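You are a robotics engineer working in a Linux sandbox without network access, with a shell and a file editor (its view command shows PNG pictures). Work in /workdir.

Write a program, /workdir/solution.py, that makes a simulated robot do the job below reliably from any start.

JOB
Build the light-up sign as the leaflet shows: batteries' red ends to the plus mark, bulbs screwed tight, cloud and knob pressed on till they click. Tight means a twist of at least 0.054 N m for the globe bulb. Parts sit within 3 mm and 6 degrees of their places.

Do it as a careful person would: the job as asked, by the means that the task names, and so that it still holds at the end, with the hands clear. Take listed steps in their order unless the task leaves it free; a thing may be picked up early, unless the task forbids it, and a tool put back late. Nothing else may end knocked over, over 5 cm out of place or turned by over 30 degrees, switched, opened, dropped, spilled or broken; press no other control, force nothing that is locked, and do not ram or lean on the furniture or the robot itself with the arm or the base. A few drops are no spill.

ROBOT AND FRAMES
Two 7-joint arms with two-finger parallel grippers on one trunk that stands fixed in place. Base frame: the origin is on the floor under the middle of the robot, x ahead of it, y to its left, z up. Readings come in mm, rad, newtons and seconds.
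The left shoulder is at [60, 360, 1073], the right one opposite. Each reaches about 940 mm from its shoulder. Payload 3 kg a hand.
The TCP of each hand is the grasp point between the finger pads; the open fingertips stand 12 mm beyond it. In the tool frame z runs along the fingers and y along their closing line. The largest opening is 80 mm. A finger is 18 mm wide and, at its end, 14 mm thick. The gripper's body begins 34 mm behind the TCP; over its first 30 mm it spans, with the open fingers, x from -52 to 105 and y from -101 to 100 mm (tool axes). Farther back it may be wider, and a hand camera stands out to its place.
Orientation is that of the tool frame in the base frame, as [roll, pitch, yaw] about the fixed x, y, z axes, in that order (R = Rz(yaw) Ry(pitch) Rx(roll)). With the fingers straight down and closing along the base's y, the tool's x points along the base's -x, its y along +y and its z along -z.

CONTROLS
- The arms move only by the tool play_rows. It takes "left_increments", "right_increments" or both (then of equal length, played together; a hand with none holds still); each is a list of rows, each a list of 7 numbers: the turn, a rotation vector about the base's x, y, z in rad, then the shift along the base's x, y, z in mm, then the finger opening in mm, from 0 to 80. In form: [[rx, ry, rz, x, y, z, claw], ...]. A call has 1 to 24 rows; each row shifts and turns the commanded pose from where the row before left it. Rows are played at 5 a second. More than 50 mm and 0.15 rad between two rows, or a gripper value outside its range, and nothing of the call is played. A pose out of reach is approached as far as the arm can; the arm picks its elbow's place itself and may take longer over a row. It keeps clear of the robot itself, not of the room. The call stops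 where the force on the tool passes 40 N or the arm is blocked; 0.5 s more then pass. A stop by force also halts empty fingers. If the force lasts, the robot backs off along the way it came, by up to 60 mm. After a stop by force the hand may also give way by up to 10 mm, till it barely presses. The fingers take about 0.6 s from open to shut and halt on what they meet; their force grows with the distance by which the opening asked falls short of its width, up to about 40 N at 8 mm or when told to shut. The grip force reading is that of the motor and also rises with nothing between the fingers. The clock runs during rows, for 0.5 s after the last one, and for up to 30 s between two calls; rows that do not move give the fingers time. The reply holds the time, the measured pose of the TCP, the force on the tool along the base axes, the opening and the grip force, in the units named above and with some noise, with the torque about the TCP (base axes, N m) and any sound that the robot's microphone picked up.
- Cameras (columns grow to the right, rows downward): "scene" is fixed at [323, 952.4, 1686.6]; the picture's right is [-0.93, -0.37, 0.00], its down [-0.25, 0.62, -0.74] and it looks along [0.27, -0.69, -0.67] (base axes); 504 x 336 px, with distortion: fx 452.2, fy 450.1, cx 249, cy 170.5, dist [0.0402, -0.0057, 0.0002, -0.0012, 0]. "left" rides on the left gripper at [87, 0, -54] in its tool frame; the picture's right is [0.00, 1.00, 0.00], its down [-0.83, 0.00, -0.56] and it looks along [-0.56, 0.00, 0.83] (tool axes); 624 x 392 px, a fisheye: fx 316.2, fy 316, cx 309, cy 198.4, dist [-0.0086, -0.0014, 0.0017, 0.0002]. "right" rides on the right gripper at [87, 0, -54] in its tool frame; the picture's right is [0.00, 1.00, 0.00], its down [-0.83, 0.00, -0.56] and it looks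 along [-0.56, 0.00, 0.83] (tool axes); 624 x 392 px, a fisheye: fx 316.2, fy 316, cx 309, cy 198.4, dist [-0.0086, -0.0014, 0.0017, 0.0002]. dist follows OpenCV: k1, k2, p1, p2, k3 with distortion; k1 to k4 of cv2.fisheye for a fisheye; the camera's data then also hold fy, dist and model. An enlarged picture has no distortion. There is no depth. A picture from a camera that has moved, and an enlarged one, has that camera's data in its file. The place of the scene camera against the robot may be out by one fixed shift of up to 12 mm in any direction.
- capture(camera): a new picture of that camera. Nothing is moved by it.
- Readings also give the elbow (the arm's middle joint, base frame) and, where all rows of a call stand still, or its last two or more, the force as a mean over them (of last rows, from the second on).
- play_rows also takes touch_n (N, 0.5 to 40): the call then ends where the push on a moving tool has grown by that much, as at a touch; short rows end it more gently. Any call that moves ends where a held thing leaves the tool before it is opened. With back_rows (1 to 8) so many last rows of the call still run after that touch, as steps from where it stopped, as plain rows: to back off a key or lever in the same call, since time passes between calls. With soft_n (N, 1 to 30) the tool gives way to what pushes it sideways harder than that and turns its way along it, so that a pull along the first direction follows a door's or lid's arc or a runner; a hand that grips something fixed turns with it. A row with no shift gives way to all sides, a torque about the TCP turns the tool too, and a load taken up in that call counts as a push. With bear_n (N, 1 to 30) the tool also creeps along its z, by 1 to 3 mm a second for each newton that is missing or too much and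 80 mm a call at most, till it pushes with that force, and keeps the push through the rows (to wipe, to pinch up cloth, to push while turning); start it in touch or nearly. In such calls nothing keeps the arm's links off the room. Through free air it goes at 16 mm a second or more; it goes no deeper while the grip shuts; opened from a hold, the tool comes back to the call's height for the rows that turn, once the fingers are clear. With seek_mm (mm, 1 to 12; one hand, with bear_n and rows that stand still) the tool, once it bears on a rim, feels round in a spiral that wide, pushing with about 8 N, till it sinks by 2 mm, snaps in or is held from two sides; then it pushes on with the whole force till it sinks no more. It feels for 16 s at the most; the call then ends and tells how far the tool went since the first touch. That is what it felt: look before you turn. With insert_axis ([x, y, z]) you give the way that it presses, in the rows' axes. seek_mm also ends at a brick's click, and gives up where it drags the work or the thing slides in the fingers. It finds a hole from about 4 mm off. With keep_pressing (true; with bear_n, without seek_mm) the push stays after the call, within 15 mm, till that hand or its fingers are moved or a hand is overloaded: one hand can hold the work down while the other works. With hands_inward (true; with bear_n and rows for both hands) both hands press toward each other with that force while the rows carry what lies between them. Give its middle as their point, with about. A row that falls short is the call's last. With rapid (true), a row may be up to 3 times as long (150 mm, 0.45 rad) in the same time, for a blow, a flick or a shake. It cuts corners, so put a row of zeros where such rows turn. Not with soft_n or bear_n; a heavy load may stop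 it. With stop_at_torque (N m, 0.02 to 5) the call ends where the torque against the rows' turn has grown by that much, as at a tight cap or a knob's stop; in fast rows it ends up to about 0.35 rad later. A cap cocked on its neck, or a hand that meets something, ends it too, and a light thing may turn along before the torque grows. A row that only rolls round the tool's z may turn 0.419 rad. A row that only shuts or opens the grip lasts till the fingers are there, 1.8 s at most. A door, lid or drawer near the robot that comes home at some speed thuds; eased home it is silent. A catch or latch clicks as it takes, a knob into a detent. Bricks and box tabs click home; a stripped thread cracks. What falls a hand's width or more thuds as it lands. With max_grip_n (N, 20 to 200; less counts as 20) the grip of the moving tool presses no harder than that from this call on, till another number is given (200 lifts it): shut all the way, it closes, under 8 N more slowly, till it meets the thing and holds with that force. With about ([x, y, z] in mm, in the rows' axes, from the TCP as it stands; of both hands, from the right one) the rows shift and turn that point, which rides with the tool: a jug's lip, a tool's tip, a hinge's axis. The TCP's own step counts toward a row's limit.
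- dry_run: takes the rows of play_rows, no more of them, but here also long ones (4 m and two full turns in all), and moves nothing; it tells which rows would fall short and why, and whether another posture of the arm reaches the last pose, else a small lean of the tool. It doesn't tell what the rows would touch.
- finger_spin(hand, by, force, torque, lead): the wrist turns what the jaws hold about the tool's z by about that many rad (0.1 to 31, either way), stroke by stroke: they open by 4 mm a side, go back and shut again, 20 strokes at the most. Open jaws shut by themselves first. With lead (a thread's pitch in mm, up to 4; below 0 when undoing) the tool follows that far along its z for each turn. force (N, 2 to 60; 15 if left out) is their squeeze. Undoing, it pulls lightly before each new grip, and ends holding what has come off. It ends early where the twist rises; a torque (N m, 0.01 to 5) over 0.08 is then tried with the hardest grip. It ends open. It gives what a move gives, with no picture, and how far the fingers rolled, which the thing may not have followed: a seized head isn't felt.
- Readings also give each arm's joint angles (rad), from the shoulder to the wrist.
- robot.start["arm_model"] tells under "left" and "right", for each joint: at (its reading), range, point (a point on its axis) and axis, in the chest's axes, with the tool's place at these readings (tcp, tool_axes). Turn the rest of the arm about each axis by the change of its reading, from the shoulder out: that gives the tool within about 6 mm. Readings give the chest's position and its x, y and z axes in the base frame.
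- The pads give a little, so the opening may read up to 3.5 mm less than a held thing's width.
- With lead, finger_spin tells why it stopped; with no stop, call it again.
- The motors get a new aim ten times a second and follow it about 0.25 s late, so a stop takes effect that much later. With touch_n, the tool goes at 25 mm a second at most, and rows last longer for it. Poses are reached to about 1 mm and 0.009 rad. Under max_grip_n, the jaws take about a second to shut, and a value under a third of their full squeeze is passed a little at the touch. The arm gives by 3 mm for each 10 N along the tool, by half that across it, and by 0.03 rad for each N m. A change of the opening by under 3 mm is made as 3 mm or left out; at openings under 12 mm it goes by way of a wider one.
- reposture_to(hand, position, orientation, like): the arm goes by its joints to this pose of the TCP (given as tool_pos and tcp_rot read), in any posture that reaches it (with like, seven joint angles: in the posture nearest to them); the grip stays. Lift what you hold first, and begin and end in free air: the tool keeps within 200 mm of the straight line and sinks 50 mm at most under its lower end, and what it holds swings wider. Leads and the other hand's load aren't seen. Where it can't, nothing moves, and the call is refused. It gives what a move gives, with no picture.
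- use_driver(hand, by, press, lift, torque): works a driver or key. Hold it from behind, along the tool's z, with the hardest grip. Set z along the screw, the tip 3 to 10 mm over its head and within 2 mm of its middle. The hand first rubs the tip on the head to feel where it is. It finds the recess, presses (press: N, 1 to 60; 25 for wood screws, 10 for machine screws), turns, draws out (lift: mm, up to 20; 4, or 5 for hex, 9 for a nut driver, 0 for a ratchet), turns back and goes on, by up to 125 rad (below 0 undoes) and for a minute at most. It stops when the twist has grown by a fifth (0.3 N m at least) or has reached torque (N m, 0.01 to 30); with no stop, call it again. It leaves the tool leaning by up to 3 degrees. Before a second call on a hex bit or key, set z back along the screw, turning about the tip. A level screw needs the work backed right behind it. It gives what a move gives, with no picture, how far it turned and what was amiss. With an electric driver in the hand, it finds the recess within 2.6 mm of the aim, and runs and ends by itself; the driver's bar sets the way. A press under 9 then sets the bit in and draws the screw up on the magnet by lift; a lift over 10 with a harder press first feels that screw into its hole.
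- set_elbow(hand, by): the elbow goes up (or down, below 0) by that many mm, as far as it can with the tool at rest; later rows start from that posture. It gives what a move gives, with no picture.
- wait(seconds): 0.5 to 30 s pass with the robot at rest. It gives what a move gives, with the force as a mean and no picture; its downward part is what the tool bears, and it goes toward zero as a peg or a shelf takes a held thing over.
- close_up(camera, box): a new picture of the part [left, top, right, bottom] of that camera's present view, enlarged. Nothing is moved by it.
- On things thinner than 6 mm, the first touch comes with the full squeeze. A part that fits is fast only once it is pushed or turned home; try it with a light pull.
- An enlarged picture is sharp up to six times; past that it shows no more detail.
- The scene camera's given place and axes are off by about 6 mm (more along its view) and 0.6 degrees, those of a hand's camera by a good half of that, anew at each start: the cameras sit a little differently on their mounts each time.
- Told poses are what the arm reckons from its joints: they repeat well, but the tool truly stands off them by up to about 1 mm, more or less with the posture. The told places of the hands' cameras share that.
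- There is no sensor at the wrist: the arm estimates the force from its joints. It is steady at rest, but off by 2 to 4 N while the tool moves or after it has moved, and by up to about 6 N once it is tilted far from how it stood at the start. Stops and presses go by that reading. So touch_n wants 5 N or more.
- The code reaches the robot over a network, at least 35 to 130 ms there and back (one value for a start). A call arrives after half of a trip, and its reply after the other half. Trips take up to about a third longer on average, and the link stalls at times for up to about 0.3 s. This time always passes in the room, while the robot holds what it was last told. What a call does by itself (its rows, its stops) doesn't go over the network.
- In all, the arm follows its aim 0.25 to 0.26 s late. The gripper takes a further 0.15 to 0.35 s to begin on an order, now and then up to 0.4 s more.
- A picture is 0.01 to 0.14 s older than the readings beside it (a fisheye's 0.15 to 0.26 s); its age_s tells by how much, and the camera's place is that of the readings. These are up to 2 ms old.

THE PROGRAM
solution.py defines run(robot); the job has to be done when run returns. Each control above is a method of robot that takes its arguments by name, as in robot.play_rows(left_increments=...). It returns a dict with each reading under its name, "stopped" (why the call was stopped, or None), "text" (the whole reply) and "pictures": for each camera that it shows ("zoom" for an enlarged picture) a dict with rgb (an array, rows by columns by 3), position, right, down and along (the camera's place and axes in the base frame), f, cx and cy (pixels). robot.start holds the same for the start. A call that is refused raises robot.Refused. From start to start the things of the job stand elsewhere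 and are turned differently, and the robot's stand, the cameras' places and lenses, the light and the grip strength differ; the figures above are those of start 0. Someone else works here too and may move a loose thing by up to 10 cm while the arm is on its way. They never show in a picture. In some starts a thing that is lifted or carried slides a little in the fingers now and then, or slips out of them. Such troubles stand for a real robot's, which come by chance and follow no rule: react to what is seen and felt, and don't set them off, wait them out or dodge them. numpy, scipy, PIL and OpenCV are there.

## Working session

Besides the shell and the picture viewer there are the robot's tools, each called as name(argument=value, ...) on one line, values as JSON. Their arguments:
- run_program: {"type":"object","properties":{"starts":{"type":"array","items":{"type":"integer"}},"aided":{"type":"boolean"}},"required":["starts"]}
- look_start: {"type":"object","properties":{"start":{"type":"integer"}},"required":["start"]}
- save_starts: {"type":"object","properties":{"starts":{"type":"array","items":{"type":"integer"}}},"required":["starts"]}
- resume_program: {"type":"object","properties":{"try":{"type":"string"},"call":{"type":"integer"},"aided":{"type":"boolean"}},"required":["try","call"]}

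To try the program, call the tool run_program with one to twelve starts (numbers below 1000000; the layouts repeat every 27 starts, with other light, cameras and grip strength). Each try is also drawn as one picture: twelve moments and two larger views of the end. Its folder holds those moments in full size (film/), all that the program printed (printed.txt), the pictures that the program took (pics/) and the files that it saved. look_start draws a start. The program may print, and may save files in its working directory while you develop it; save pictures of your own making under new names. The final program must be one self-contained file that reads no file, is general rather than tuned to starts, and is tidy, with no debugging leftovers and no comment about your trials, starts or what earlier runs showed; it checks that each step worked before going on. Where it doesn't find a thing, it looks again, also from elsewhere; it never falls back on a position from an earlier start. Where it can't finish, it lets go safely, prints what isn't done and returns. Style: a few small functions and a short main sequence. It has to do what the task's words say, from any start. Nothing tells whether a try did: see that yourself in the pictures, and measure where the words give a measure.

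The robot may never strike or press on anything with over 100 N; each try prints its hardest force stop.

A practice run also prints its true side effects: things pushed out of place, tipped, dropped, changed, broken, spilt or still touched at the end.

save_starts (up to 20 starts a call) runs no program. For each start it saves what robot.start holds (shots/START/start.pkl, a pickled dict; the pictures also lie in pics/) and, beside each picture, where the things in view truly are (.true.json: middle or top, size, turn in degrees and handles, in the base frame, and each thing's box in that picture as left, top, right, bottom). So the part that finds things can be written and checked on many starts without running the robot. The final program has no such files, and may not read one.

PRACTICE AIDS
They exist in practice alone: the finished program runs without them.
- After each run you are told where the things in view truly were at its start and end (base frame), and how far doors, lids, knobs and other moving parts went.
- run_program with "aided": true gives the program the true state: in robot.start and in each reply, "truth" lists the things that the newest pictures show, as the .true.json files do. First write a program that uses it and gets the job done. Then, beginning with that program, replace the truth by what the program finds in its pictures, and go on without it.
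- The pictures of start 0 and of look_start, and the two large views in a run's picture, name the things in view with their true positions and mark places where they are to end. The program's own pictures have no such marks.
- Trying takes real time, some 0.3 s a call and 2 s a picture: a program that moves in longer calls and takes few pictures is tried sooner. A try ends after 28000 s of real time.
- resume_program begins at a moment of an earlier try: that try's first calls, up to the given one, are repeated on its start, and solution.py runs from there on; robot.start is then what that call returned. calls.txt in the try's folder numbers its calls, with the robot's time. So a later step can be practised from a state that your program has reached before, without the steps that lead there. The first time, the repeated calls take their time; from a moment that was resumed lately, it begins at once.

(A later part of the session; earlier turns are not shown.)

```bash
cd /workdir; sed -n 1,420p solution.py
```

```text
"""Builds the light-up sign: batteries, cloud, moon, star, bulbs, knob.

The left arm finds the parts with its own camera and fits them. The board and the bulb
holder are slid within its reach where needed, and slid back at the end.
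Lengths are in mm and angles in degrees. A pose is a 4 x 4 matrix in the base frame.
"""
import re
from collections import namedtuple
from dataclasses import dataclass, replace
from itertools import product

import cv2
import numpy as np
from scipy.ndimage import map_coordinates
from scipy.optimize import least_squares
from scipy.spatial.transform import Rotation


class Trouble(Exception):
    """A step did not work out."""


# ---------------------------------------------------------------- poses

def shift(x=0.0, y=0.0, z=0.0):
    pose = np.eye(4)
    pose[:3, 3] = x, y, z
    return pose


def turn(x=0.0, y=0.0, z=0.0):
    pose = np.eye(4)
    pose[:3, :3] = Rotation.from_rotvec([x, y, z], degrees=True).as_matrix()
    return pose


def flat(x, y, z, yaw=0.0):
    return shift(x, y, z) @ turn(z=yaw)


def above(pose, height):
    return shift(z=height) @ pose


def place_of(pose):
    return pose[:3, 3]


def apply(pose, points):
    return np.asarray(points, float) @ pose[:3, :3].T + pose[:3, 3]


def inverse(pose):
    return np.linalg.inv(pose)


def wrap(angle):
    return (angle + 180) % 360 - 180


def yaw_of(pose):
    return np.degrees(np.arctan2(pose[1, 0] - pose[0, 1], pose[0, 0] + pose[1, 1]))


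def tilt_of(pose):
    return np.degrees(np.arccos(np.clip(pose[2, 2], -1, 1)))


def rotvec_of(pose):
    return Rotation.from_matrix(pose[:3, :3]).as_rotvec(degrees=True)


def gap(a, b):
    return np.linalg.norm(place_of(a) - place_of(b))


def twist(a, b):
    return np.linalg.norm(rotvec_of(inverse(a) @ b))


def nudge(pose, by, axes=np.eye(3)):
    """The pose shifted by by[:3] and turned about its own origin by by[3:], both along axes."""
    moved = turn(*axes @ by[3:]) @ pose
    moved[:3, 3] = place_of(pose) + axes @ by[:3]
    return moved


# ---------------------------------------------------------------- shapes of the kit
# A shape maps the eye's place to outline points, their directions (the thing lies to the
# left as the eye sees it) and the tint in which the thing stands out there. Glass may look
# lighter or darker than what lies behind it.

TINTS = np.array([[1 / 3, 1 / 3, 1 / 3], [0.5, 0.5, -1], [1, -0.7, -0.3], [-0.8, 1, -0.2], [0, 0, 1]])
LIGHT, YELLOW, RED, GREEN, GLASS = range(5)


def arc(x, y, radius, start=0, end=360):
    angles = np.radians(np.linspace(start, end, 2 + int(abs(end - start) / 8)))
    return np.c_[x + radius * np.cos(angles), y + radius * np.sin(angles)]


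def oblong(x, y, length, width):
    return [x, y] + np.array([[-1, -1], [1, -1], [1, 1], [-1, 1]]) * [length / 2, width / 2]


def trace(corners, spacing):
    """Evenly spaced points round a closed line, with their directions."""
    loop = np.vstack([corners, corners[:1]])
    sides = np.diff(loop, axis=0)
    lengths = np.linalg.norm(sides, axis=1)
    ends = np.cumsum(lengths)
    marks = np.arange(spacing / 2, ends[-1], spacing)
    side = np.searchsorted(ends, marks)
    along = sides[side] / lengths[side, None]
    return loop[side + 1] - along * (ends[side] - marks)[:, None], along


def plate(corners, top, tint, bottom=None, spacing=2.0):
    """The edge of a level face; with bottom, the silhouette of the whole plate."""
    points, along = trace(np.asarray(corners, float), spacing)
    outward = np.c_[along[:, 1], -along[:, 0]]

    def shape(eye):
        facing = np.sum((eye[:2] - points) * outward, axis=1) > 0
        height = np.where(facing, top if bottom is None else bottom, top)
        return np.c_[points, height], np.c_[along, 0 * height], np.full(len(points), tint)
    return shape


def solid(cloud, tint, spacing=1.5):
    """The silhouette of a convex body."""
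    def shape(eye):
        ahead = cloud.mean(0) - eye
        across = np.cross(ahead, [0.3, 0.2, 0.1])
        rays = cloud - eye
        seen = np.c_[rays @ across, rays @ np.cross(across, ahead) / np.linalg.norm(ahead)]
        hull = cv2.convexHull(np.float32(1e3 * seen / (rays @ ahead)[:, None]), returnPoints=False)
        points, along = trace(cloud[hull[:, 0]], spacing)
        return points, along, np.full(len(points), tint)
    return shape


def lathe(*profile):
    """Points on a round body about z, from (radius, z) pairs."""
    return np.vstack([np.insert(arc(0, 0, radius), 2, z, axis=1) for radius, z in profile])


def join(*shapes):
    return lambda eye: tuple(np.concatenate(column) for column in zip(*(s(eye) for s in shapes)))


def pentagram(*radii):
    angles = np.radians(90 + np.arange(5 * len(radii)) * 72 / len(radii))
    return np.c_[np.cos(angles), np.sin(angles)] * np.tile(radii, 5)[:, None]


def part_of(shape, keep):
    """Those points of a shape for which keep(points, eye) holds."""
    def kept(eye):
        outline = shape(eye)
        return tuple(column[keep(outline[0], eye)] for column in outline)
    return kept


def moved(shape, pose):
    def there(eye):
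        points, along, tints = shape(apply(inverse(pose), eye))
        return apply(pose, points), along @ pose[:3, :3].T, tints
    return there


def block(x, y, length, width, bottom, top):
    return np.vstack([np.insert(oblong(x, y, length, width), 2, z, axis=1) for z in (bottom, top)])


def band(eye):
    """The line on a battery where its red end begins."""
    ring = arc(0, 0, CELL_RADIUS)[:-1]
    ring = ring[np.sum((eye[1:] - ring) * ring, axis=1) > 0.4 * CELL_RADIUS * np.linalg.norm(eye[1:])]
    along = np.c_[0 * ring[:, 0], -ring[:, 1], ring[:, 0]] / CELL_RADIUS
    return np.insert(ring, 0, CELL_BAND, axis=1), along, np.full(len(ring), RED)


def globe(eye):
    """The silhouette of a bulb's glass."""
    distance = np.linalg.norm(eye)
    across = np.cross(eye, [0.3, 0.2, 0.1])
    axes = np.array([across, np.cross(eye, across) / distance]) / np.linalg.norm(across)
    rim = arc(0, 0, GLOBE * np.sqrt(1 - (GLOBE / distance) ** 2))[:-1]
    points = eye * (GLOBE / distance) ** 2 + rim @ axes
    return points, np.c_[-rim[:, 1], rim[:, 0]] @ axes / GLOBE, np.full(len(points), GLASS)


def beside_globe(points, eye):
    return np.linalg.norm(np.cross(points, eye), axis=1) > (GLOBE + 0.5) * np.linalg.norm(points - eye, axis=1)


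@dataclass(eq=False)
class Part:
    name: str
    shape: object
    outline: np.ndarray     # seen from above
    period: float = 360     # the turn after which it looks the same
    height: float = 0       # of its origin over the table
    berth: float = 8        # the room to leave round it

    @property
    def half(self):
        return np.abs(self.outline).max(axis=0)


GLOBE, CELL_RADIUS, CELL_BAND = 12.5, 5.1, 7.7
CELL_BODY = lathe((CELL_RADIUS, -22.1), (CELL_RADIUS, 20.6))[:, [2, 0, 1]]
CLOUD_LINE = np.vstack([arc(26, -12.5, 14, -90, 78), arc(12.3, 8.3, 18, -23, 154),
                        arc(-17.5, 10.3, 15, 22, 218), arc(-26, -12.5, 14, 103, 270)])
MOON_LINE = np.vstack([arc(0, 0, 26, 56, 304), arc(17.5, 0, 21.3, 259, 101)])
STAR_LINE = pentagram(78, 40)
HOLES = range(-110, 111, 55)

BOARD = Part('board', plate(oblong(0, 0, 284, 164)[::-1], 17.4, LIGHT, spacing=4), oblong(0, 0, 300, 180), 180)
HOLDER = Part('bulb holder', join(solid(block(0, 0, 36, 260, 0, 19), YELLOW, 4),
                                  *(plate(arc(0, y, 5.3)[::-1], 19, LIGHT, spacing=2.5) for y in HOLES)),
              oblong(0, 0, 36, 260), 180)
REST = Part('battery rest', solid(block(0, 0, 39.6, 71.6, 0.3, 5), YELLOW, 3), oblong(0, 0, 40, 72), 180)
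CELL = Part('battery', join(part_of(solid(CELL_BODY, GREEN), lambda points, eye: points[:, 0] < CELL_BAND),
                            part_of(solid(CELL_BODY, RED), lambda points, eye: points[:, 0] > CELL_BAND), band),
            oblong(0, 0, 44, 11), height=10.4, berth=36)
CLOUD = Part('cloud', plate(CLOUD_LINE, 14, LIGHT), CLOUD_LINE, berth=26)
MOON = Part('moon', plate(MOON_LINE, 10.5, YELLOW, 0, 1.5), MOON_LINE, berth=24)
STAR = Part('star', join(plate(STAR_LINE, 8, RED, 0, 3),
                         *(plate(arc(x, y, 7.8)[::-1], 8, RED, 0, 3) for x, y in pentagram(50))), STAR_LINE, 72)
KNOB = Part('knob', solid(lathe((11.9, 0), (11.9, 15.5), (11, 17)), YELLOW), arc(0, 0, 12), 1, berth=22)
BULB = Part('bulb', join(globe, part_of(solid(lathe((7, -9.5), (7, -15)), GLASS, 1), beside_globe),
                         part_of(solid(lathe((4.7, -15), (4.7, -23.6), (2.9, -26)), GLASS, 1),
                                 lambda points, eye: beside_globe(points, eye) & (points[:, 2] < -20))),
            arc(0, 0, GLOBE), 1, 34)

# The board's origin lies on the table under its middle, with x towards the plus mark.
FACE = 14
SOCKETS = pentagram(50) + [-60, -6]
RINGS = [join(plate(arc(x, y, 7), 30, LIGHT, spacing=1.5), plate(arc(x, y, 5)[::-1], 30, LIGHT, spacing=1.5))
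         for x, y in SOCKETS]
BOX = join(part_of(solid(block(88, -50, 52, 48.5, FACE, 35), LIGHT, 2),
                   lambda points, eye: abs(points[:, 0] - 88) > 12),
           *(plate(oblong(130, -50, *size), 14.6, RED, spacing=2) for size in ((15, 3.8), (3.8, 15))))
PEGS = join(*(solid(lathe((2.5, FACE), (2.5, 21.5), (1.5, 22.5)) + [52.4, y, 0], YELLOW, 1) for y in (42.6, 61.4)))
NUT = plate([113, 52] + 8.08 * np.array([[np.cos(a), np.sin(a)] for a in np.radians(np.arange(30, 360, 60))]),
            17, LIGHT, spacing=1)


def grasps(point, yaws, leans=(0,), depth=0):
    """Poses of the hand on a part. Upright, its TCP is depth mm over the point; leaning, its tips get no lower."""
    return [flat(*point, yaw) @ turn(y=lean) @ shift(z=depth + 9 * np.tan(np.radians(lean)))
            for lean in leans for yaw in yaws]


@dataclass(eq=False)
class Step:
    part: Part
    seat: np.ndarray        # the part's place on the board
    marks: tuple            # the shapes on the board that it covers there
    grasps: list
    width: float            # between the fingers
    rest: float             # how far over its seat it lies before it is pressed or screwed home
    entry: float            # how far it slides in before that
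    top: float = None       # the height on the part at which it is pressed till it clicks


ROUND = range(0, 360, 15)
STEPS = [
    *(Step(CELL, shift(88, y, 22.8), (), grasps((0, 0, 0), (0, 180), depth=9.5), 10.5, 5.5, 12, 5.2)
      for y in (-37.75, -62.25)),
    Step(CLOUD, shift(88, -50, 30.3), (BOX,), grasps((-3.5, -0.9, 17), (0, 180)), 51, 0.9, 3.8, 14),
    Step(MOON, shift(66.1, 52, FACE), (PEGS,), grasps((-13.9, 0, 5), (-90, 90), (0, 12, 20, 25), 8), 24, 0, 8.5),
    Step(STAR, shift(-60, -6, FACE), (), grasps((0, 0, 15), range(18, 360, 36), (0, 12, 22, 32), 7.5), 26, 0, 16),
    *(Step(BULB, shift(*SOCKETS[k], 45.2), (RINGS[k],), grasps((0, 0, 0), ROUND, (0, 10, 20), 1.5), 25, 4.3, 6.3)
      for k in (0, 1, 4, 2, 3)),
    Step(KNOB, shift(113, 52, 17.3), (NUT,), grasps((0, 0, 18), ROUND), 24, 1.2, 10, 17),
]


# ---------------------------------------------------------------- seeing

class View:
    """A picture with its camera; mount corrects the camera's told pose."""

    def __init__(self, picture, mount):
        self.picture = picture
        self.told = shift(*picture['position'])
        self.told[:3, :3] = Rotation.from_matrix(np.c_[picture['right'], picture['down'], picture['along']]).as_matrix()
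        self.remount(mount)
        levels = cv2.GaussianBlur(np.float32(picture['rgb']), (0, 0), 0.8)
        self.tints = np.moveaxis(np.log(levels + 25) @ np.float32(TINTS.T), 2, 0).copy()
        self.tints[LIGHT] = levels.mean(axis=2) / 128

    def remount(self, mount):
        self.camera = nudge(self.told, mount, self.told[:3, :3])
        self.eye = place_of(self.camera)

    def project(self, points):
        return project(self.picture, self.camera, points)

    def shows(self, pixels):
        return np.all((pixels > 4) & (pixels < np.array(self.tints.shape[:0:-1]) - 5), axis=-1)


def project(lens, camera, points):
    local = (points - place_of(camera)) @ camera[:3, :3]
    if lens.get('model') == 'fisheye':
        radius = np.hypot(local[..., 0], local[..., 1]) + 1e-9
        angle = np.arctan2(radius, local[..., 2])
        scale = angle * np.polyval([*lens['dist'][::-1], 1], angle ** 2) / radius
    else:
        scale = 1 / np.maximum(local[..., 2], 1)
    return local[..., :2] * scale[..., None] * [lens['f'], lens.get('fy', lens['f'])] + [lens['cx'], lens['cy']]


def outline_in(view, shape, pose):
    return shape(apply(inverse(pose), view.eye))


def search(view, shape, centre, reach, cell, yaws, skip=()):
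    """The best match (score, pose) of a level shape within reach of centre, but not at the points in skip."""
    points, _, tints = shape(view.eye - centre)
    inner, margin = int(reach / cell), int((np.linalg.norm(points, axis=1).max() + 25) / cell)
    grid = cell * np.arange(-inner - margin, inner + margin + 1)
    pixels = view.project(centre + np.stack([*np.meshgrid(grid, grid), np.zeros((len(grid),) * 2)], axis=-1))
    pixels, inside = np.float32(pixels), view.shows(pixels)
    slopes = {}
    for tint in np.unique(tints):
        level = cv2.remap(view.tints[tint], pixels, None, cv2.INTER_LINEAR, borderMode=cv2.BORDER_REPLICATE)
        slope = np.array(np.gradient(cv2.GaussianBlur(level, (0, 0), 1.0))[::-1])
        slopes[tint] = slope * inside / (np.hypot(*slope) + np.float32(0.035))

    def onto_grid(points):
        rays = points - view.eye
        return (view.eye + rays * (centre[2] - view.eye[2]) / rays[..., 2:] - centre)[..., :2]

    offsets = np.stack(np.meshgrid(grid[margin:-margin], grid[margin:-margin]), axis=-1)
    allowed = np.ones(offsets.shape[:2])
    for point in skip:
        allowed[np.linalg.norm(offsets - onto_grid(point), axis=-1) < 18] = 0
    best = -1, None
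    for yaw in yaws:
        pose = flat(*centre, yaw)
        points, along, tints = outline_in(view, shape, pose)
        ends = onto_grid(apply(pose, [points, points + 0.1 * along]))
        along = (ends[1] - ends[0]) / (np.linalg.norm(ends[1] - ends[0], axis=1, keepdims=True) + 1e-9)
        columns, rows = np.clip(np.rint(ends[0] / cell).astype(int) + margin, 0, 2 * margin).T
        score = 0
        for tint, slope in slopes.items():
            for image, inward in zip(slope, (-along[:, 1], along[:, 0])):
                kernel = np.zeros((2 * margin + 1,) * 2, np.float32)
                np.add.at(kernel, (rows, columns), inward * (tints == tint) / len(tints))
                score = score + allowed * cv2.matchTemplate(image, kernel, cv2.TM_CCORR)
        if score.max() > best[0]:
            best = score.max(), shift(*offsets.reshape(-1, 2)[score.argmax()]) @ pose
    return best


Edges = namedtuple('Edges', 'points pixels inward scale expected')


def find_edges(view, shape, pose, reach):
    """The picture's edges within reach of the outline that the shape has at this pose."""
    points, along, tints = outline_in(view, shape, pose)
    world = apply(pose, points)
    pixels = view.project(world)
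    ahead = view.project(apply(pose, points + 0.1 * along)) - pixels
    inward = np.c_[ahead[:, 1], -ahead[:, 0]] / (np.linalg.norm(ahead, axis=1, keepdims=True) + 1e-9)
    scale = np.linalg.norm(view.project(world + view.camera[:3, 0]) - pixels, axis=1)
    width = max(reach * np.median(scale), 1.5) + 1.5
    steps = np.arange(-width, width + 0.1, 0.5)
    probes = pixels[:, None] + inward[:, None] * steps[:, None]
    layers = np.broadcast_to(tints[:, None], probes.shape[:2])
    slope = np.gradient(map_coordinates(view.tints, [layers, probes[..., 1], probes[..., 0]], order=1), 0.5, axis=1)
    slope[tints == GLASS] = np.abs(slope[tints == GLASS])
    peak = (slope * (1 - 0.5 * (steps / width) ** 2)).argmax(axis=1)
    height = slope[np.arange(len(peak)), peak]
    weight = np.maximum(slope - 0.5 * height[:, None], 0) * (np.abs(steps - steps[peak, None]) < 2.6)
    offset = weight @ steps / (weight.sum(axis=1) + 1e-9)
    seen = view.shows(pixels) & view.shows(probes[:, 0]) & view.shows(probes[:, -1])
    found = seen & (height > 0.015) & (peak > 0) & (peak < len(steps) - 1)
    return Edges(points[found], (pixels + inward * offset[:, None])[found], inward[found], scale[found], seen.sum())


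def misses(view, edges, pose):
    """How far, in mm, the found edges lie from the outline at this pose."""
    return np.sum((view.project(apply(pose, edges.points)) - edges.pixels) * edges.inward, axis=1) / edges.scale


def fit(view, shape, pose, slack, reach=3.0, axes=np.eye(3)):
    """Refines a pose on the picture's edges; slack is how far each of its six numbers may be off.

    Gives the pose and the share of the outline that agrees with it.
    """
    slack, start, change = np.array(slack, float), pose, np.zeros(6)
    for width in (reach, reach, reach / 2, reach / 4, 0.5, 0.4):
        edges = find_edges(view, shape, pose, width)
        if len(edges.points) < 12:
            return pose, 0.0
        spread = max(width / 4, 0.5 / np.median(edges.scale))

        def errors(x):
            off = misses(view, edges, nudge(start, x * slack, axes)) / spread
            return np.r_[np.sign(off) * np.sqrt(np.log1p(off ** 2) / 4), x]
        change = least_squares(errors, change, max_nfev=12).x
        pose = nudge(start, change * slack, axes)
    edges = find_edges(view, shape, pose, 0.8)
    return pose, np.sum(np.abs(misses(view, edges, pose)) < 0.3 + 2 / edges.scale) / max(edges.expected, 1)


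# ---------------------------------------------------------------- moving
# A hand's pose is that of its TCP, with z up the wrist and x pointing away from its camera.

SHOULDERS = {'left': np.array([60, 360, 1073]), 'right': np.array([60, -360, 1073])}
STRETCH = 708       # how far the wrist may be from the shoulder
ROLL = 155          # how far the wrist rolls from the middle of its range with ease
DOWN = turn(y=180)
STILL = [0] * 6
```

```bash
cd /workdir; ls runs/036_start216; ls runs/036_start216/film | head -20; cat runs/036_start216/printed.txt | tail -20; for s in 255 216 217 218 219 220 221 222 223 224 225 226; do echo "== $s"; tail -4 runs/036_start$s/printed.txt; done
```

```text
calls.txt
film
film.png
pics
printed.txt
solution.py
00_0s.png
01_34s.png
02_76s.png
03_101s.png
04_132s.png
05_169s.png
06_241s.png
07_303s.png
08_438s.png
09_595s.png
10_968s.png
11_1112s.png
the sign is built
== 255
the sign is built
== 216
the sign is built
== 217
the sign is built
== 218
the sign is built
== 219
the sign is built
== 220
the sign is built
== 221
the sign is built
== 222
the sign is built
== 223
the sign is built
== 224
trouble: the star is not well in the fingers
the sign is built
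== 225
the sign is built
== 226
the sign is built
```

```bash
cd /workdir; sed -n 420,780p solution.py
```

```text
STILL = [0] * 6


class Arm:
    """One arm with its gripper and its camera."""

    def __init__(self, robot, side):
        self.robot, self.side, self.shoulder = robot, side, SHOULDERS[side]
        self.clicked = False
        self.note(robot.start)
        self.claw = 80
        self.mount = np.zeros(6)
        self.lens = robot.start['pictures'][side]
        self.camera = inverse(self.pose) @ View(self.lens, self.mount).told

    def note(self, reply):
        self.reply = reply
        self.pose = shift(*reply[self.side + '_tool_pos'])
        self.pose[:3, :3] = Rotation.from_euler('xyz', reply[self.side + '_tcp_rot']).as_matrix() @ DOWN[:3, :3]
        self.opening = reply[self.side + '_opening']
        self.clicked |= bool(re.search('heard.*(snap|click)', reply['text']))

    def call(self, control, **arguments):
        try:
            reply = getattr(self.robot, control)(**arguments)
        except self.robot.Refused as refusal:
            raise Trouble(refusal)
        if self.side + '_tool_pos' in reply:
            self.note(reply)
        return reply

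    def play(self, rows, **options):
        """Plays rows of turns and shifts, until one of them is stopped."""
        for first in range(0, len(rows), 24):
            batch = [[*map(float, row), float(self.claw)] for row in rows[first:first + 24]]
            self.call('play_rows', **{self.side + '_increments': batch}, **options)
            if 'left the tool' in str(self.reply['stopped']):
                raise Trouble('the part slipped out of the fingers')
            if self.reply['stopped']:
                return

    def bearing(self, hand):
        way = place_of(hand) - self.shoulder
        return np.degrees(np.arctan2(way[1], way[0]))

    def roll(self, hand):
        return wrap(yaw_of(hand) - self.bearing(hand) + 45)

    def shortfall(self, hand):
        """How far a pose of the hand lies beyond easy reach."""
        way = apply(hand, [0, 0, 207]) - self.shoulder
        along = way @ hand[:3, 2]
        return max(np.hypot(np.sqrt(way @ way - along ** 2) - 88, along) - STRETCH, 0)

    def strain(self, hand):
        roll = abs(self.roll(hand))
        return 5 * self.shortfall(hand) + 0.3 * max(roll - ROLL, 0) + 0.01 * roll + 0.1 * tilt_of(hand)

    def move(self, goal, step=40, **options):
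        """Goes straight to a pose, rolling the wrist the way that its range allows."""
        spin = self.roll(goal) + self.bearing(goal) - self.roll(self.pose) - self.bearing(self.pose)
        if twist(self.pose, goal) < 15:
            spin = wrap(spin)
        lean, last_lean = (rotvec_of(hand @ turn(z=-yaw_of(hand))) for hand in (self.pose, goal))
        way, tilt = place_of(goal) - place_of(self.pose), last_lean - lean
        count = int(max(np.linalg.norm(way) / step, (abs(spin) + np.linalg.norm(tilt)) / min(step / 2, 8))) + 1
        turns = [turn(*lean + share * tilt) @ turn(z=share * spin) for share in np.linspace(0, 1, count + 1)]
        self.play([[*np.radians(rotvec_of(b @ a.T)), *way / count] for a, b in zip(turns, turns[1:])], **options)

    def feel(self, goal, step=5, force=7):
        """Moves until it touches something twice over; tells how far it stayed off the goal."""
        for attempt in range(4):
            start = self.pose
            self.move(goal, step, touch_n=force)
            if gap(self.pose, goal) < 1.5 or (attempt and gap(self.pose, start) < 1.5):
                break
        return gap(self.pose, goal)

    def centre(self, goal, axes=(1, 1, 0)):
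        """Takes out what is left between the hand and the goal along these axes."""
        for _ in range(5):
            way = (place_of(goal) - place_of(self.pose)) * axes
            if np.linalg.norm(way) < 0.35:
                return
            self.play([[0, 0, 0, *np.clip(0.7 * way, -3, 3)]])

    def grip(self, opening, force=200):
        self.claw = min(opening, 80)
        self.play([STILL] * 2, max_grip_n=force)

    def look(self, point=None, size=None):
        """The whole picture, or the part that shows size mm round a point, enlarged."""
        if point is None:
            return View(self.call('capture', camera=self.side)['pictures'][self.side], self.mount)
        camera = self.pose @ self.camera
        half = max(0.5 * size * self.lens['f'] / np.linalg.norm(point - place_of(camera)), 35)
        corner = np.array(self.lens['rgb'].shape[1::-1]) - 1
        middle = np.clip(project(self.lens, camera, point), 20, corner - 20)
        box = np.r_[np.maximum(middle - half, 0), np.minimum(middle + half, corner)]
        return View(self.call('close_up', camera=self.side, box=[int(b) for b in box])['pictures']['zoom'], self.mount)


# ---------------------------------------------------------------- finding things

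LOOKOUTS = [flat(570, 130, 1050), flat(570, -60, 980), flat(620, 330, 980), flat(690, 130, 980, -90)]
PARKS = {'left': flat(450, 480, 1060), 'right': flat(450, -480, 1060)}
TILES = list(product((620, 820), (-120, 80, 280, 480)))
HOVER = 105         # the height over the table at which a hand travels
LEVEL, ASKEW = [3, 3, 0, 0, 0, 4], [4, 4, 6, 12, 12, 8]
SLANTS = [turn(x, y) for x, y in ((0, 0), (18, 0), (-18, 0), (0, 18), (0, -18))]
SURE = 0.38         # the rating from which a match in a wide view counts
CLEAR = 0.68        # the rating that a level part reaches in a close view
STAYS = 1.25        # by so much a match counts more at the place where the thing last was


class Bench:
    """The arms, the table and what is known of the things on it."""

    def __init__(self, robot):
        self.arm, self.helper = Arm(robot, 'left'), Arm(robot, 'right')
        self.table = 740.0      # a first guess; calibrate measures it
        self.poses = {}         # where each loose thing was last seen
        self.lay = {}           # where the parts that can be retrieved after a fall lay before it
        self.misled = []        # parts, each with a place where a close view did not show it
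        self.slid = {BOARD: np.eye(4), HOLDER: np.eye(4)}
        self.placed, self.done = [], []

    def over(self, hand, extra=0):
        return above(hand, self.table + HOVER + extra - hand[2, 3])

    def marks(self, *covered):
        """What shows of the board, with the bulbs that are fast in it."""
        bare = [step for step in STEPS if step not in (*self.placed, *covered)]
        return join(BOARD.shape, *(mark for step in bare for mark in step.marks),
                    *(moved(globe, step.seat) for step in self.done if step.part is BULB))

    def loose(self):
        """The things that should lie on the table, the bulbs aside."""
        left = {step.part for step in STEPS if step not in self.placed}
        return [BOARD, HOLDER, REST] + [part for part in (STAR, CLOUD, MOON, KNOB, CELL) if part in left]

    def holes(self):
        """The places of bulbs in the holder, near ones first: those still to be emptied, and the others."""
        holes = sorted((shift(0, y, BULB.height) for y in HOLES), key=lambda hole: (self.poses[HOLDER] @ hole)[0, 3])
        used = sum(step.part is BULB for step in self.placed)
        return holes[used:], holes[:used]


def travel(bench, arm, goal, claw=None):
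    """Takes a hand up into the free air, and there to the goal, setting its opening on the way."""
    if arm.pose[2, 3] < bench.table + HOVER - 10:
        arm.move(bench.over(arm.pose), 15)
    if claw is not None:
        arm.claw = claw
    for _ in range(2):
        arm.move(goal)
        arm.play([STILL])
        if gap(arm.pose, goal) < 4 and twist(arm.pose, goal) < 3:
            return
    raise Trouble('the hand does not get there')


def alike(pose, other, part):
    """Of the poses at which the part looks the same, the one nearest to the other."""
    return pose @ turn(z=part.period * round(wrap(yaw_of(other) - yaw_of(pose)) / part.period))


def match(view, part, centre, reach, cell, skip=(), slack=LEVEL):
    """The part's best pose near centre, after a rating of it from 0 to 1."""
    yaws = np.arange(0, part.period, np.degrees(2 * cell / max(part.half)))
    score, pose = search(view, part.shape, centre, reach, cell, yaws, skip)
    pose, share = fit(view, part.shape, pose, slack, 1.5 * cell)
    return share * score, pose


def clearance(points, pose, half):
    """How far the points lie, seen from above, outside an oblong with these half sides."""
    beyond = np.abs(apply(inverse(flat(*place_of(pose), yaw_of(pose))), points)[:, :2]) - half
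    return np.linalg.norm(np.maximum(beyond, 0), axis=1) + np.minimum(beyond.max(axis=1), 0)


def lies_on(bench, pose, *bases):
    known = [base for base in bases if base in bench.poses]
    return any(clearance([place_of(pose)], bench.poses[base], base.half) < 0 for base in known)


def decoys(bench, part):
    """The places of other things that might be taken for the part."""
    places = [place for sought, place in bench.misled if sought is part]
    others = [bench.poses[BOARD] @ step.seat for step in bench.placed]
    if part is CELL:
        places += [place_of(other) for other in others]
    if part is KNOB:
        others += [pose for thing, pose in bench.poses.items() if thing is MOON]
        places += [place_of(other @ shift(y=side)) for other in others for side in (-10, 10)]
    return places


def spot(bench, view, part):
    """Where a wide view shows the part, or None."""
    cell, skip = np.clip(max(part.half) / 12, 2, 4), decoys(bench, part)
    last, matches = bench.poses.get(part), []
    if last is not None:
        rating, pose = match(view, part, place_of(last), max(25, *0.7 * part.half), cell, skip)
        matches.append((STAYS * rating, pose))
    if last is None or rating < 1.2 * SURE:
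        matches += [match(view, part, np.r_[tile, bench.table + part.height], 105, cell, skip) for tile in TILES]
        if part in bench.lay:
            on_board = apply(bench.poses[BOARD], [[-90, 0, FACE + 8], [90, 0, FACE + 8]])
            matches += [match(view, part, centre, 105, cell, skip, ASKEW) for centre in on_board]
    if part is REST:
        matches = [(rating, pose) for rating, pose in matches if not lies_on(bench, pose, BOARD, HOLDER)]
    rating, pose = max(matches, key=lambda found: found[0])
    if rating > SURE:
        pose = flat(*place_of(pose), yaw_of(pose))
        return pose if last is None else alike(pose, last, part)


def survey(bench, *wanted):
    """Notes where the loose things lie now; looks from elsewhere too until the wanted ones are seen."""
    missing = bench.loose()
    for lookout in LOOKOUTS:
        travel(bench, bench.arm, lookout, 80)
        view = bench.arm.look()
        for part in list(missing):
            pose = spot(bench, view, part)
            if pose is not None:
                if part is BOARD and BOARD not in bench.poses:
                    pose = max(pose, pose @ turn(z=180), key=lambda p: fit(view, bench.marks(), p, LEVEL)[1])
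                bench.poses[part] = pose
                missing.remove(part)
        if not set(wanted) & set(missing):
            return
    raise Trouble('no %s in sight' % ' and no '.join(part.name for part in wanted if part in missing))


def lies_askew(bench, part, pose):
    return part in bench.lay and (pose[2, 3] > bench.table + part.height + 3 or tilt_of(pose) > 6)


def sight(bench, part, guess):
    """The exact pose of a part that lies under the hand, about as guessed or fallen on something, or None."""
    view, ground = bench.arm.look(place_of(guess), 2 * max(part.half) + 50), bench.table + part.height
    ray, cell = place_of(guess) - view.eye, np.clip(max(part.half) / 40, 1.2, 3)

    def match_at(z):
        return match(view, part, view.eye + ray * (z - view.eye[2]) / ray[2], 24, cell)
    rating, pose = match_at(ground if lies_askew(bench, part, guess) else guess[2, 3])
    if rating < CLEAR and part in bench.lay:
        starts = product([match_at(ground + height)[1] for height in range(0, 41, 10)], SLANTS)
        fallen, share = max((fit(view, part.shape, level @ slant, ASKEW, 5) for level, slant in starts),
                            key=lambda found: found[1])
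        if share > 0.6 and lies_askew(bench, part, fallen):
            return fallen
    if rating > SURE / 2:
        return alike(pose, guess, part)


def sight_board(bench, view, *covered):
    """Notes the exact pose of the board from a close view of a piece of it."""
    board, marks = bench.poses[BOARD], bench.marks(*covered)
    for reach in (3, 25):
        pose = search(view, marks, place_of(board), reach, 1.5, yaw_of(board) + np.linspace(-reach, reach, 7) / 6)[1]
        pose, share = fit(view, marks, pose, LEVEL)
        if share > 0.35:
            bench.poses[BOARD] = pose
            return pose
    raise Trouble('the board is not where it was')


def calibrate(bench):
    """Finds how the camera sits on the hand, and the table's height, from five views of the sockets."""
    arm, board, marks = bench.arm, bench.poses[BOARD], join(BOARD.shape, *RINGS)
    middle = apply(board, [*SOCKETS.mean(axis=0), 30])
    sightings = []
    for yaw, lean in ((0, 0), (0, -20), (-90, 0), (-180, 20), (-180, 0)):
        travel(bench, arm, flat(*middle + [-35, 0, 110], yaw) @ turn(y=lean))
        view = arm.look(middle, 150)
        pose = max((search(view, marks, place_of(above(board, height)), 25, 1.5, [yaw_of(board)])
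                    for height in range(-12, 13, 6)), key=lambda found: found[0])[1]
        pose, share = fit(view, marks, pose, [3, 3, 8, 0, 0, 2])
        if share < 0.7:
            raise Trouble('the sockets are not in sight')
        sightings.append((view, find_edges(view, marks, pose, 0.5)))

    def board_at(x):
        return nudge(board, np.r_[x[6:9], 0, 0, x[9]])

    def errors(x):
        for view, _ in sightings:
            view.remount(x[:6])
        return np.concatenate([misses(view, edges, board_at(x)) for view, edges in sightings])

    best = least_squares(errors, np.zeros(10), loss='soft_l1', f_scale=0.2)
    if np.percentile(np.abs(best.fun), 90) > 0.7:
        raise Trouble('the views of the sockets do not agree')
    arm.mount, bench.poses = best.x[:6], {BOARD: board_at(best.x)}
    bench.table = bench.poses[BOARD][2, 3]


# ---------------------------------------------------------------- bringing things within reach

HANDLES = {BOARD: (grasps((20, -86, FACE + 13.5), (0, 180)), 8), HOLDER: (grasps((0, 0, 19), (-90, 90)), 36)}


def edge_points(bench, leave_out):
    """Points round the things on the table, and the room to leave by each."""
    parts = [part for part in bench.loose() if part in bench.poses and part not in leave_out]
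    lines = [apply(bench.poses[part], np.insert(trace(part.outline, 5)[0], 2, 0, axis=1)) for part in parts]
    return np.vstack(lines), np.repeat([part.berth for part in parts], [len(line) for line in lines])


def best_stand(bench, part, cost, changes):
    """Of the changes (x, y, turn) by which the part slides without meeting anything, the cheapest one's pose."""
    start, half = bench.poses[part], part.half
    points, berths = edge_points(bench, [part])
    room = np.minimum(berths, clearance(points, start, half) - 1)
    if part is BOARD:
        room[room < -1] = -np.inf       # what lies on it rides along

    def stand(change, share=1.0):
        return nudge(start, share * np.array([change[0], change[1], 0, 0, 0, change[2]]))

    for change in sorted(changes, key=lambda c: cost(stand(c)) + 0.02 * np.hypot(c[0], c[1]) + 0.1 * abs(c[2])):
        if all(np.all(clearance(points, stand(change, share), half) > room) for share in np.linspace(1, 0.1, 10)):
            return stand(change)
    return start


def slide(bench, part, cost, changes):
    """Slides the board by its rim, or the bulb holder, over the table to where the cost is least."""
    arm, (handles, width) = bench.helper if part is HOLDER else bench.arm, HANDLES[part]
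    start = bench.poses[part]
    handle = min(handles, key=lambda handle: arm.strain(start @ handle))
    goal = best_stand(bench, part, lambda pose: cost(pose) + 5 * arm.shortfall(pose @ handle), changes)
    if cost(start) - cost(goal) < 3:
        return
    if part is HOLDER:
        travel(bench, bench.arm, PARKS['left'])
    held = False
    try:
        travel(bench, arm, bench.over(start @ handle), 1.2 * width + 10)
        seen = sight_board(bench, arm.look(place_of(start @ handle), 200)) if part is BOARD else start
        if gap(seen, start) > 12 or arm.feel(seen @ handle) > 2:
            raise Trouble('the %s is not where it was' % part.name)
        arm.centre(seen @ handle, axes=(0, 0, 1))
        arm.grip(0, force=28)
        held = abs(arm.opening - width + 1) < 3.5
        if not held:
            raise Trouble('the %s is not in the fingers' % part.name)
        arm.feel(goal @ inverse(start) @ arm.pose, force=14)
        bench.poses[part] = goal
    finally:
        arm.grip(1.2 * width + 10)
        travel(bench, arm, PARKS['right'] if part is HOLDER else bench.over(arm.pose))
        if held:
            survey(bench, part)
            bench.slid[part] = bench.poses[part] @ inverse(start) @ bench.slid[part]


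def bring_seats(bench, steps):
```

```bash
cd /workdir; sed -n 780,1110p solution.py
```

```text
def bring_seats(bench, steps):
    """Slides the board, round a corner if need be, so that an upright hand gets to these seats or near them."""
    def cost(board):
        return max(bench.arm.shortfall(above(board @ step.seat, 8)) for step in steps)
    for _ in range(2):
        if cost(bench.poses[BOARD]) > 0:
            turns = np.r_[0, np.array([-10, -5, 0, 5]) - yaw_of(bench.slid[BOARD])]
            slide(bench, BOARD, cost, product(range(-90, 31, 6), range(-20, 221, 10), turns))


def bring_bulbs(bench):
    """Slides the holder so that an upright hand gets to its bulbs, or as near as may be."""
    holes = bench.holes()[0]

    def cost(holder):
        overhang = max(bench.poses[REST][0, 3] + 25 - holder[0, 3], 0)
        return max(bench.arm.shortfall(holder @ hole) for hole in holes) + 10 * overhang
    if min(bench.arm.shortfall(bench.poses[HOLDER] @ hole) for hole in holes) > 0:
        slide(bench, HOLDER, cost, product(range(-200, 41, 10), range(0, 121, 10), range(-10, 61, 10)))


def slide_back(bench, part):
    """Undoes the slides of the board or the holder; a second pull makes up for creep in the fingers."""
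    if np.allclose(bench.slid[part], np.eye(4)):
        return
    survey(bench, part)
    home = inverse(bench.slid[part]) @ bench.poses[part]

    def cost(pose):
        return gap(pose, home) + twist(pose, home)
    for _ in range(2):
        now = bench.poses[part]
        shifts = [np.r_[0, length + np.arange(-32, 33, 4)] for length in (place_of(home) - place_of(now))[:2]]
        if cost(now) > 10:
            slide(bench, part, cost, product(*shifts, (wrap(yaw_of(home) - yaw_of(now)), 0)))
    if cost(bench.poses[part]) > 30:
        raise Trouble('the %s is not back in its place' % part.name)


# ---------------------------------------------------------------- fitting the parts

FINGER = 16         # a finger's thickness
SLACK = 6           # the room between each open finger and the part
ACROSS_MOON = grasps((0, 0, 5), [side + yaw for side in (0, 180) for yaw in range(-30, 31, 10)], depth=9.5)


def finger_room(step, hand, obstacles):
    """The room beside the open fingers of a hand that is round the part."""
    return clearance(obstacles, hand, [9, step.width / 2 + SLACK + FINGER]).min()


def choose_grasp(bench, step, pose, obstacles):
    """The grasp that suits both where the part lies and its seat, and the seat as turned for that grasp."""
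    arm, board = bench.arm, bench.poses[BOARD]
    spins = range(0, 360, 30) if step.part.period == 1 else [0]
    if 1 < step.part.period < 360:
        home = inverse(bench.slid[BOARD]) @ board @ step.seat       # the star stays the way round that it was laid out
        spins = [yaw_of(inverse(home) @ alike(home, pose, step.part))]
    seats = [step.seat @ turn(z=spin) for spin in spins]

    def cost(grasp, seat):
        crowding = max(5 - finger_room(step, pose @ grasp, obstacles), 0)
        return arm.strain(pose @ grasp) + arm.strain(board @ seat @ grasp) + 2 * crowding
    return min(product(step.grasps, seats), key=lambda pair: cost(*pair))


def make_room(bench, step, pose, grasp, obstacles):
    """Drags a part with the shut fingertips to where the fingers fit round it."""
    arm, part = bench.arm, step.part
    bench.poses[part] = pose
    goal = best_stand(bench, part, lambda stand: max(8 - finger_room(step, stand @ grasp, obstacles), 0),
                      product(range(-30, 31, 5), range(-30, 31, 5), [0]))
    top = flat(*place_of(pose @ grasp)[:2], bench.table + 18, yaw_of(pose @ grasp))
    travel(bench, arm, bench.over(top), 0)
    arm.feel(top)
    arm.play([STILL] * 3, bear_n=8)
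    arm.move(goal @ inverse(pose) @ arm.pose, 3, bear_n=8)
    bench.poses[part] = goal


def retrieve(bench, step, pose):
    """Lifts a part that has fallen on something back to where it lay."""
    arm, part = bench.arm, step.part
    lay = alike(bench.lay[part], pose, part)
    fittings = join(bench.marks(), *(moved(placed.part.shape, placed.seat) for placed in bench.placed))
    obstacles = apply(bench.poses[BOARD], fittings(np.array([0, 0, 900]))[0])
    ways = [step, replace(step, grasps=ACROSS_MOON, width=52)] if part is MOON else [step]

    def hand_at(grasp):
        pads = apply(grasp, [0, 0, -8])
        return flat(*apply(pose, pads), yaw_of(pose)) @ shift(*-pads) @ grasp

    def cost(way, grasp):
        crowding, slope = max(5 - finger_room(way, hand_at(grasp), obstacles), 0), abs((pose @ grasp)[2, 1])
        return arm.strain(hand_at(grasp)) + arm.strain(lay @ grasp) + 2 * crowding + 10 * slope
    way, grasp = min(((way, grasp) for way in ways for grasp in way.grasps), key=lambda pair: cost(*pair))
    travel(bench, arm, bench.over(hand_at(grasp)), way.width + 2 * SLACK)
    arm.feel(hand_at(grasp))
    if shut_on(arm, way):
        put_back(bench, way, lay @ grasp)
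        bench.poses[part] = lay
    arm.grip(way.width + 2 * SLACK)


def shut_on(arm, step):
    """Shuts the fingers; tells whether they stop at the part's width."""
    arm.grip(0)
    return abs(arm.opening - step.width + 1) < 3.5


def look_at_hold(arm, part, hold):
    return arm.look(place_of(arm.pose @ hold), 2.6 * max(part.half) + 30)


def find(bench, step):
    """Gets the part and its seat within reach; gives the poses at which to look for the part."""
    part = step.part
    survey(bench, BOARD, HOLDER if part is BULB else part)
    later = STEPS[STEPS.index(step):]
    bring_seats(bench, later if part is BULB else [s for s in later if s.part is part])
    guesses = [bench.poses[part]] if part in bench.poses else []
    if part is CELL and not lies_on(bench, guesses[0], REST, BOARD):
        guesses[0][2, 3] = bench.table + CELL_RADIUS
    if part is BULB:
        bring_bulbs(bench)
        guesses += [bench.poses[HOLDER] @ hole for holes in bench.holes() for hole in holes]
    return guesses


def reach_for(bench, step):
    """Sets the open fingers down round the part; gives the part's pose and its seat."""
    arm, part = bench.arm, step.part
    for guess in find(bench, step):
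        obstacles = edge_points(bench, [part, {CELL: REST, BULB: HOLDER}.get(part)])[0]
        grasp, seat = choose_grasp(bench, step, guess, obstacles)
        travel(bench, arm, bench.over(guess @ grasp), step.width + 2 * SLACK)
        pose = sight(bench, part, guess)
        if pose is not None:
            break
        bench.misled.append((part, place_of(guess)))
    else:
        raise Trouble('the %s is not where it was' % part.name)
    if lies_askew(bench, part, pose):
        retrieve(bench, step, pose)
        raise Trouble('the %s lay askew' % part.name)
    if pose[2, 3] < bench.table + 1 and finger_room(step, pose @ grasp, obstacles) < 1:
        make_room(bench, step, pose, grasp, obstacles)
        raise Trouble('the %s lay too close to something' % part.name)
    if arm.feel(pose @ grasp) > 2.5:
        raise Trouble('the fingers do not get down by the %s' % part.name)
    if part in bench.lay:
        bench.lay[part] = pose
    return pose, seat


def take(arm, step, pose):
    """Grips the part; gives its pose in the hand."""
    part, held = step.part, shut_on(arm, step)
    view = look_at_hold(arm, part, inverse(arm.pose) @ pose)
    seen, share = fit(view, part.shape, pose, [2, 2, 0, 0, 0, 3 * (part.period > 1)])
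    if not held or share < 0.4:
        raise Trouble('the %s is not well in the fingers' % part.name)
    return inverse(arm.pose) @ seen


def put_back(bench, step, hand):
    """Lets go; what is still in the fingers goes back to where the hand took it. Tells whether there was any."""
    arm = bench.arm
    arm.grip(0)
    held = arm.opening > step.width / 2
    if held and gap(arm.pose, hand) > 3:
        travel(bench, arm, bench.over(hand))
        arm.feel(hand)
    arm.grip(arm.opening + 2 * SLACK)
    return held


def check_hold(arm, step, hold):
    """The part's pose in the hand as it is now."""
    if arm.opening < step.width / 2:
        raise Trouble('the %s slipped out of the fingers' % step.part.name)
    view, pose = look_at_hold(arm, step.part, hold), arm.pose @ hold
    slack = [3, 1, 3, 2, 6, 3 * (step.part.period > 1)]
    seen, share = fit(view, step.part.shape, pose, slack, 4, arm.pose[:3, :3])
    if share < 0.4:
        raise Trouble('the %s has turned in the fingers' % step.part.name)
    # One picture tells the distance only roughly: within that doubt, a part has slid straight down.
    seen, ray = inverse(arm.pose) @ seen, place_of(hold) - place_of(arm.camera)
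    return shift(*ray / ray[0] * np.clip(hold[0, 3] - seen[0, 3], -2, 2)) @ seen


def insert(bench, step, hold, seat):
    """Lowers the held part into its seat and lets go of it."""
    arm = bench.arm
    for _ in range(3):
        hand = bench.poses[BOARD] @ seat @ inverse(hold)
        # A leaning hand stands off, so that the part does not hide its seat from the camera.
        travel(bench, arm, bench.over(hand @ shift(x=tilt_of(hand) * max(step.part.half) / 35), 20))
        hold = check_hold(arm, step, hold)
        board = sight_board(bench, arm.look(place_of(bench.poses[BOARD] @ seat), 150))
        goal = above(board @ seat, step.rest) @ inverse(hold)
        arm.feel(above(goal, step.entry + 3))
        arm.centre(goal)
        if arm.feel(goal, 1) > step.entry / 2:
            arm.play([STILL] * 3, bear_n=8, seek_mm=3, insert_axis=[0, 0, -1])
        if arm.pose[2, 3] - goal[2, 3] < step.entry / 2:
            arm.grip(step.width + 5)
            return
    raise Trouble('the %s does not go into its place' % step.part.name)


def offset_at_seat(bench, step, height):
    """How far the part lies, as seen from above, from being height mm over its seat."""
    arm, part = bench.arm, step.part
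    travel(bench, arm, bench.over(arm.pose, 10))
    view = arm.look(place_of(bench.poses[BOARD] @ step.seat), max(130, 2.4 * max(part.half)))
    goal = above(sight_board(bench, view, step) @ step.seat, height)
    pose, share = fit(view, part.shape, goal, [3, 3, 0, 0, 0, 4 * (part.period > 1)], 4)
    return gap(pose, goal) + twist(pose, goal) / 4 if share > 0.45 else np.inf


def upright(bench, step, height):
    """An upright pose of the hand over the part's seat, along the board."""
    seat = above(bench.poses[BOARD] @ step.seat, height)
    return min(seat, seat @ turn(z=180), key=bench.arm.strain)


def press(bench, step):
    """Presses the part with the shut fingertips, harder and harder, till it clicks."""
    arm, top = bench.arm, upright(bench, step, step.top + 12.5)
    travel(bench, arm, bench.over(top), 0)
    arm.feel(above(top, step.rest + 3))
    if arm.pose[2, 3] > top[2, 3] + step.rest + 5:
        raise Trouble('the %s stands too high' % step.part.name)
    for force in (12, 18, 24, 30, 30):
        if not arm.clicked:
            arm.play([STILL] * 8, bear_n=force, soft_n=3)
    if not arm.clicked:
        arm.feel(above(arm.pose, -8), 1, 12)
    if not arm.clicked:
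        raise Trouble('the %s does not click' % step.part.name)


def screw(bench, step):
    """Turns a bulb that stands in its socket until it is tight."""
    arm, seat = bench.arm, place_of(bench.poses[BOARD] @ step.seat)
    grasp = flat(*seat + [0, 0, step.rest + 3], arm.bearing(shift(*seat)) + 20)
    travel(bench, arm, bench.over(grasp), step.width + 10)
    if arm.feel(grasp) > 2.5:
        raise Trouble('the fingers do not get down by the bulb')
    arm.centre(grasp)
    for torque in (0.07, 0.13):
        arm.call('finger_spin', hand=arm.side, by=25, force=15, torque=torque, lead=2)
        arm.claw = arm.opening
    if 'rose to the torque' not in arm.reply['text'] or offset_at_seat(bench, step, 0) > 1.3:
        raise Trouble('the bulb is not tight')


def place(bench, step):
    """Takes the part from the table to its seat. Lost over the seat, it may have dropped right into it."""
    arm, part = bench.arm, step.part
    pose, seat = reach_for(bench, step)
    hand, arm.clicked, leeway = arm.pose, False, 2.2
    try:
        insert(bench, step, take(arm, step, pose), seat)
    except Trouble as trouble:
        held = put_back(bench, step, hand)
        if held or clearance([place_of(arm.pose)], bench.poses[BOARD] @ seat, part.half) > 25:
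            raise
        print('trouble:', trouble)
        leeway = 1.2
    bench.poses[part] = above(bench.poses[BOARD] @ seat, step.rest)
    if offset_at_seat(bench, step, step.rest) > leeway:
        raise Trouble('the %s does not sit in its place' % part.name)
    del bench.poses[part]
    bench.placed.append(step)


def return_to(bench, step):
    """Finds the seat of a placed part anew, and gets it within reach."""
    survey(bench, BOARD)
    bring_seats(bench, [step])
    travel(bench, bench.arm, bench.over(upright(bench, step, 0), 10))
    sight_board(bench, bench.arm.look(place_of(bench.poses[BOARD] @ step.seat), 150))


def fit_part(bench, step):
    if step in bench.placed:
        return_to(bench, step)
    else:
        place(bench, step)
    if step.top:
        press(bench, step)
    if step.part is BULB:
        screw(bench, step)
    bench.done.append(step)


def prepare(bench):
    travel(bench, bench.helper, PARKS['right'])
    survey(bench, BOARD)
    calibrate(bench)
    survey(bench, *bench.loose())
    bench.lay = {part: bench.poses[part] for part in (CELL, CLOUD, MOON, STAR, KNOB)}


def persist(bench, action, *arguments):
    """Tries an action a few times; tells whether it worked."""
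    for _ in range(7):
        try:
            action(bench, *arguments)
            return True
        except Trouble as trouble:
            print('trouble:', trouble)
    return False


def run(robot):
    bench = Bench(robot)
    if persist(bench, prepare):
        for step in STEPS:
            if not persist(bench, fit_part, step):
                break
    undone = [step.part.name for step in STEPS if step not in bench.done]
    undone += [part.name + ' back in its place' for part in (HOLDER, BOARD) if not persist(bench, slide_back, part)]
    persist(bench, travel, bench.arm, PARKS['left'], 80)
    print('not done: ' + ', '.join(undone) if undone else 'the sign is built')
```

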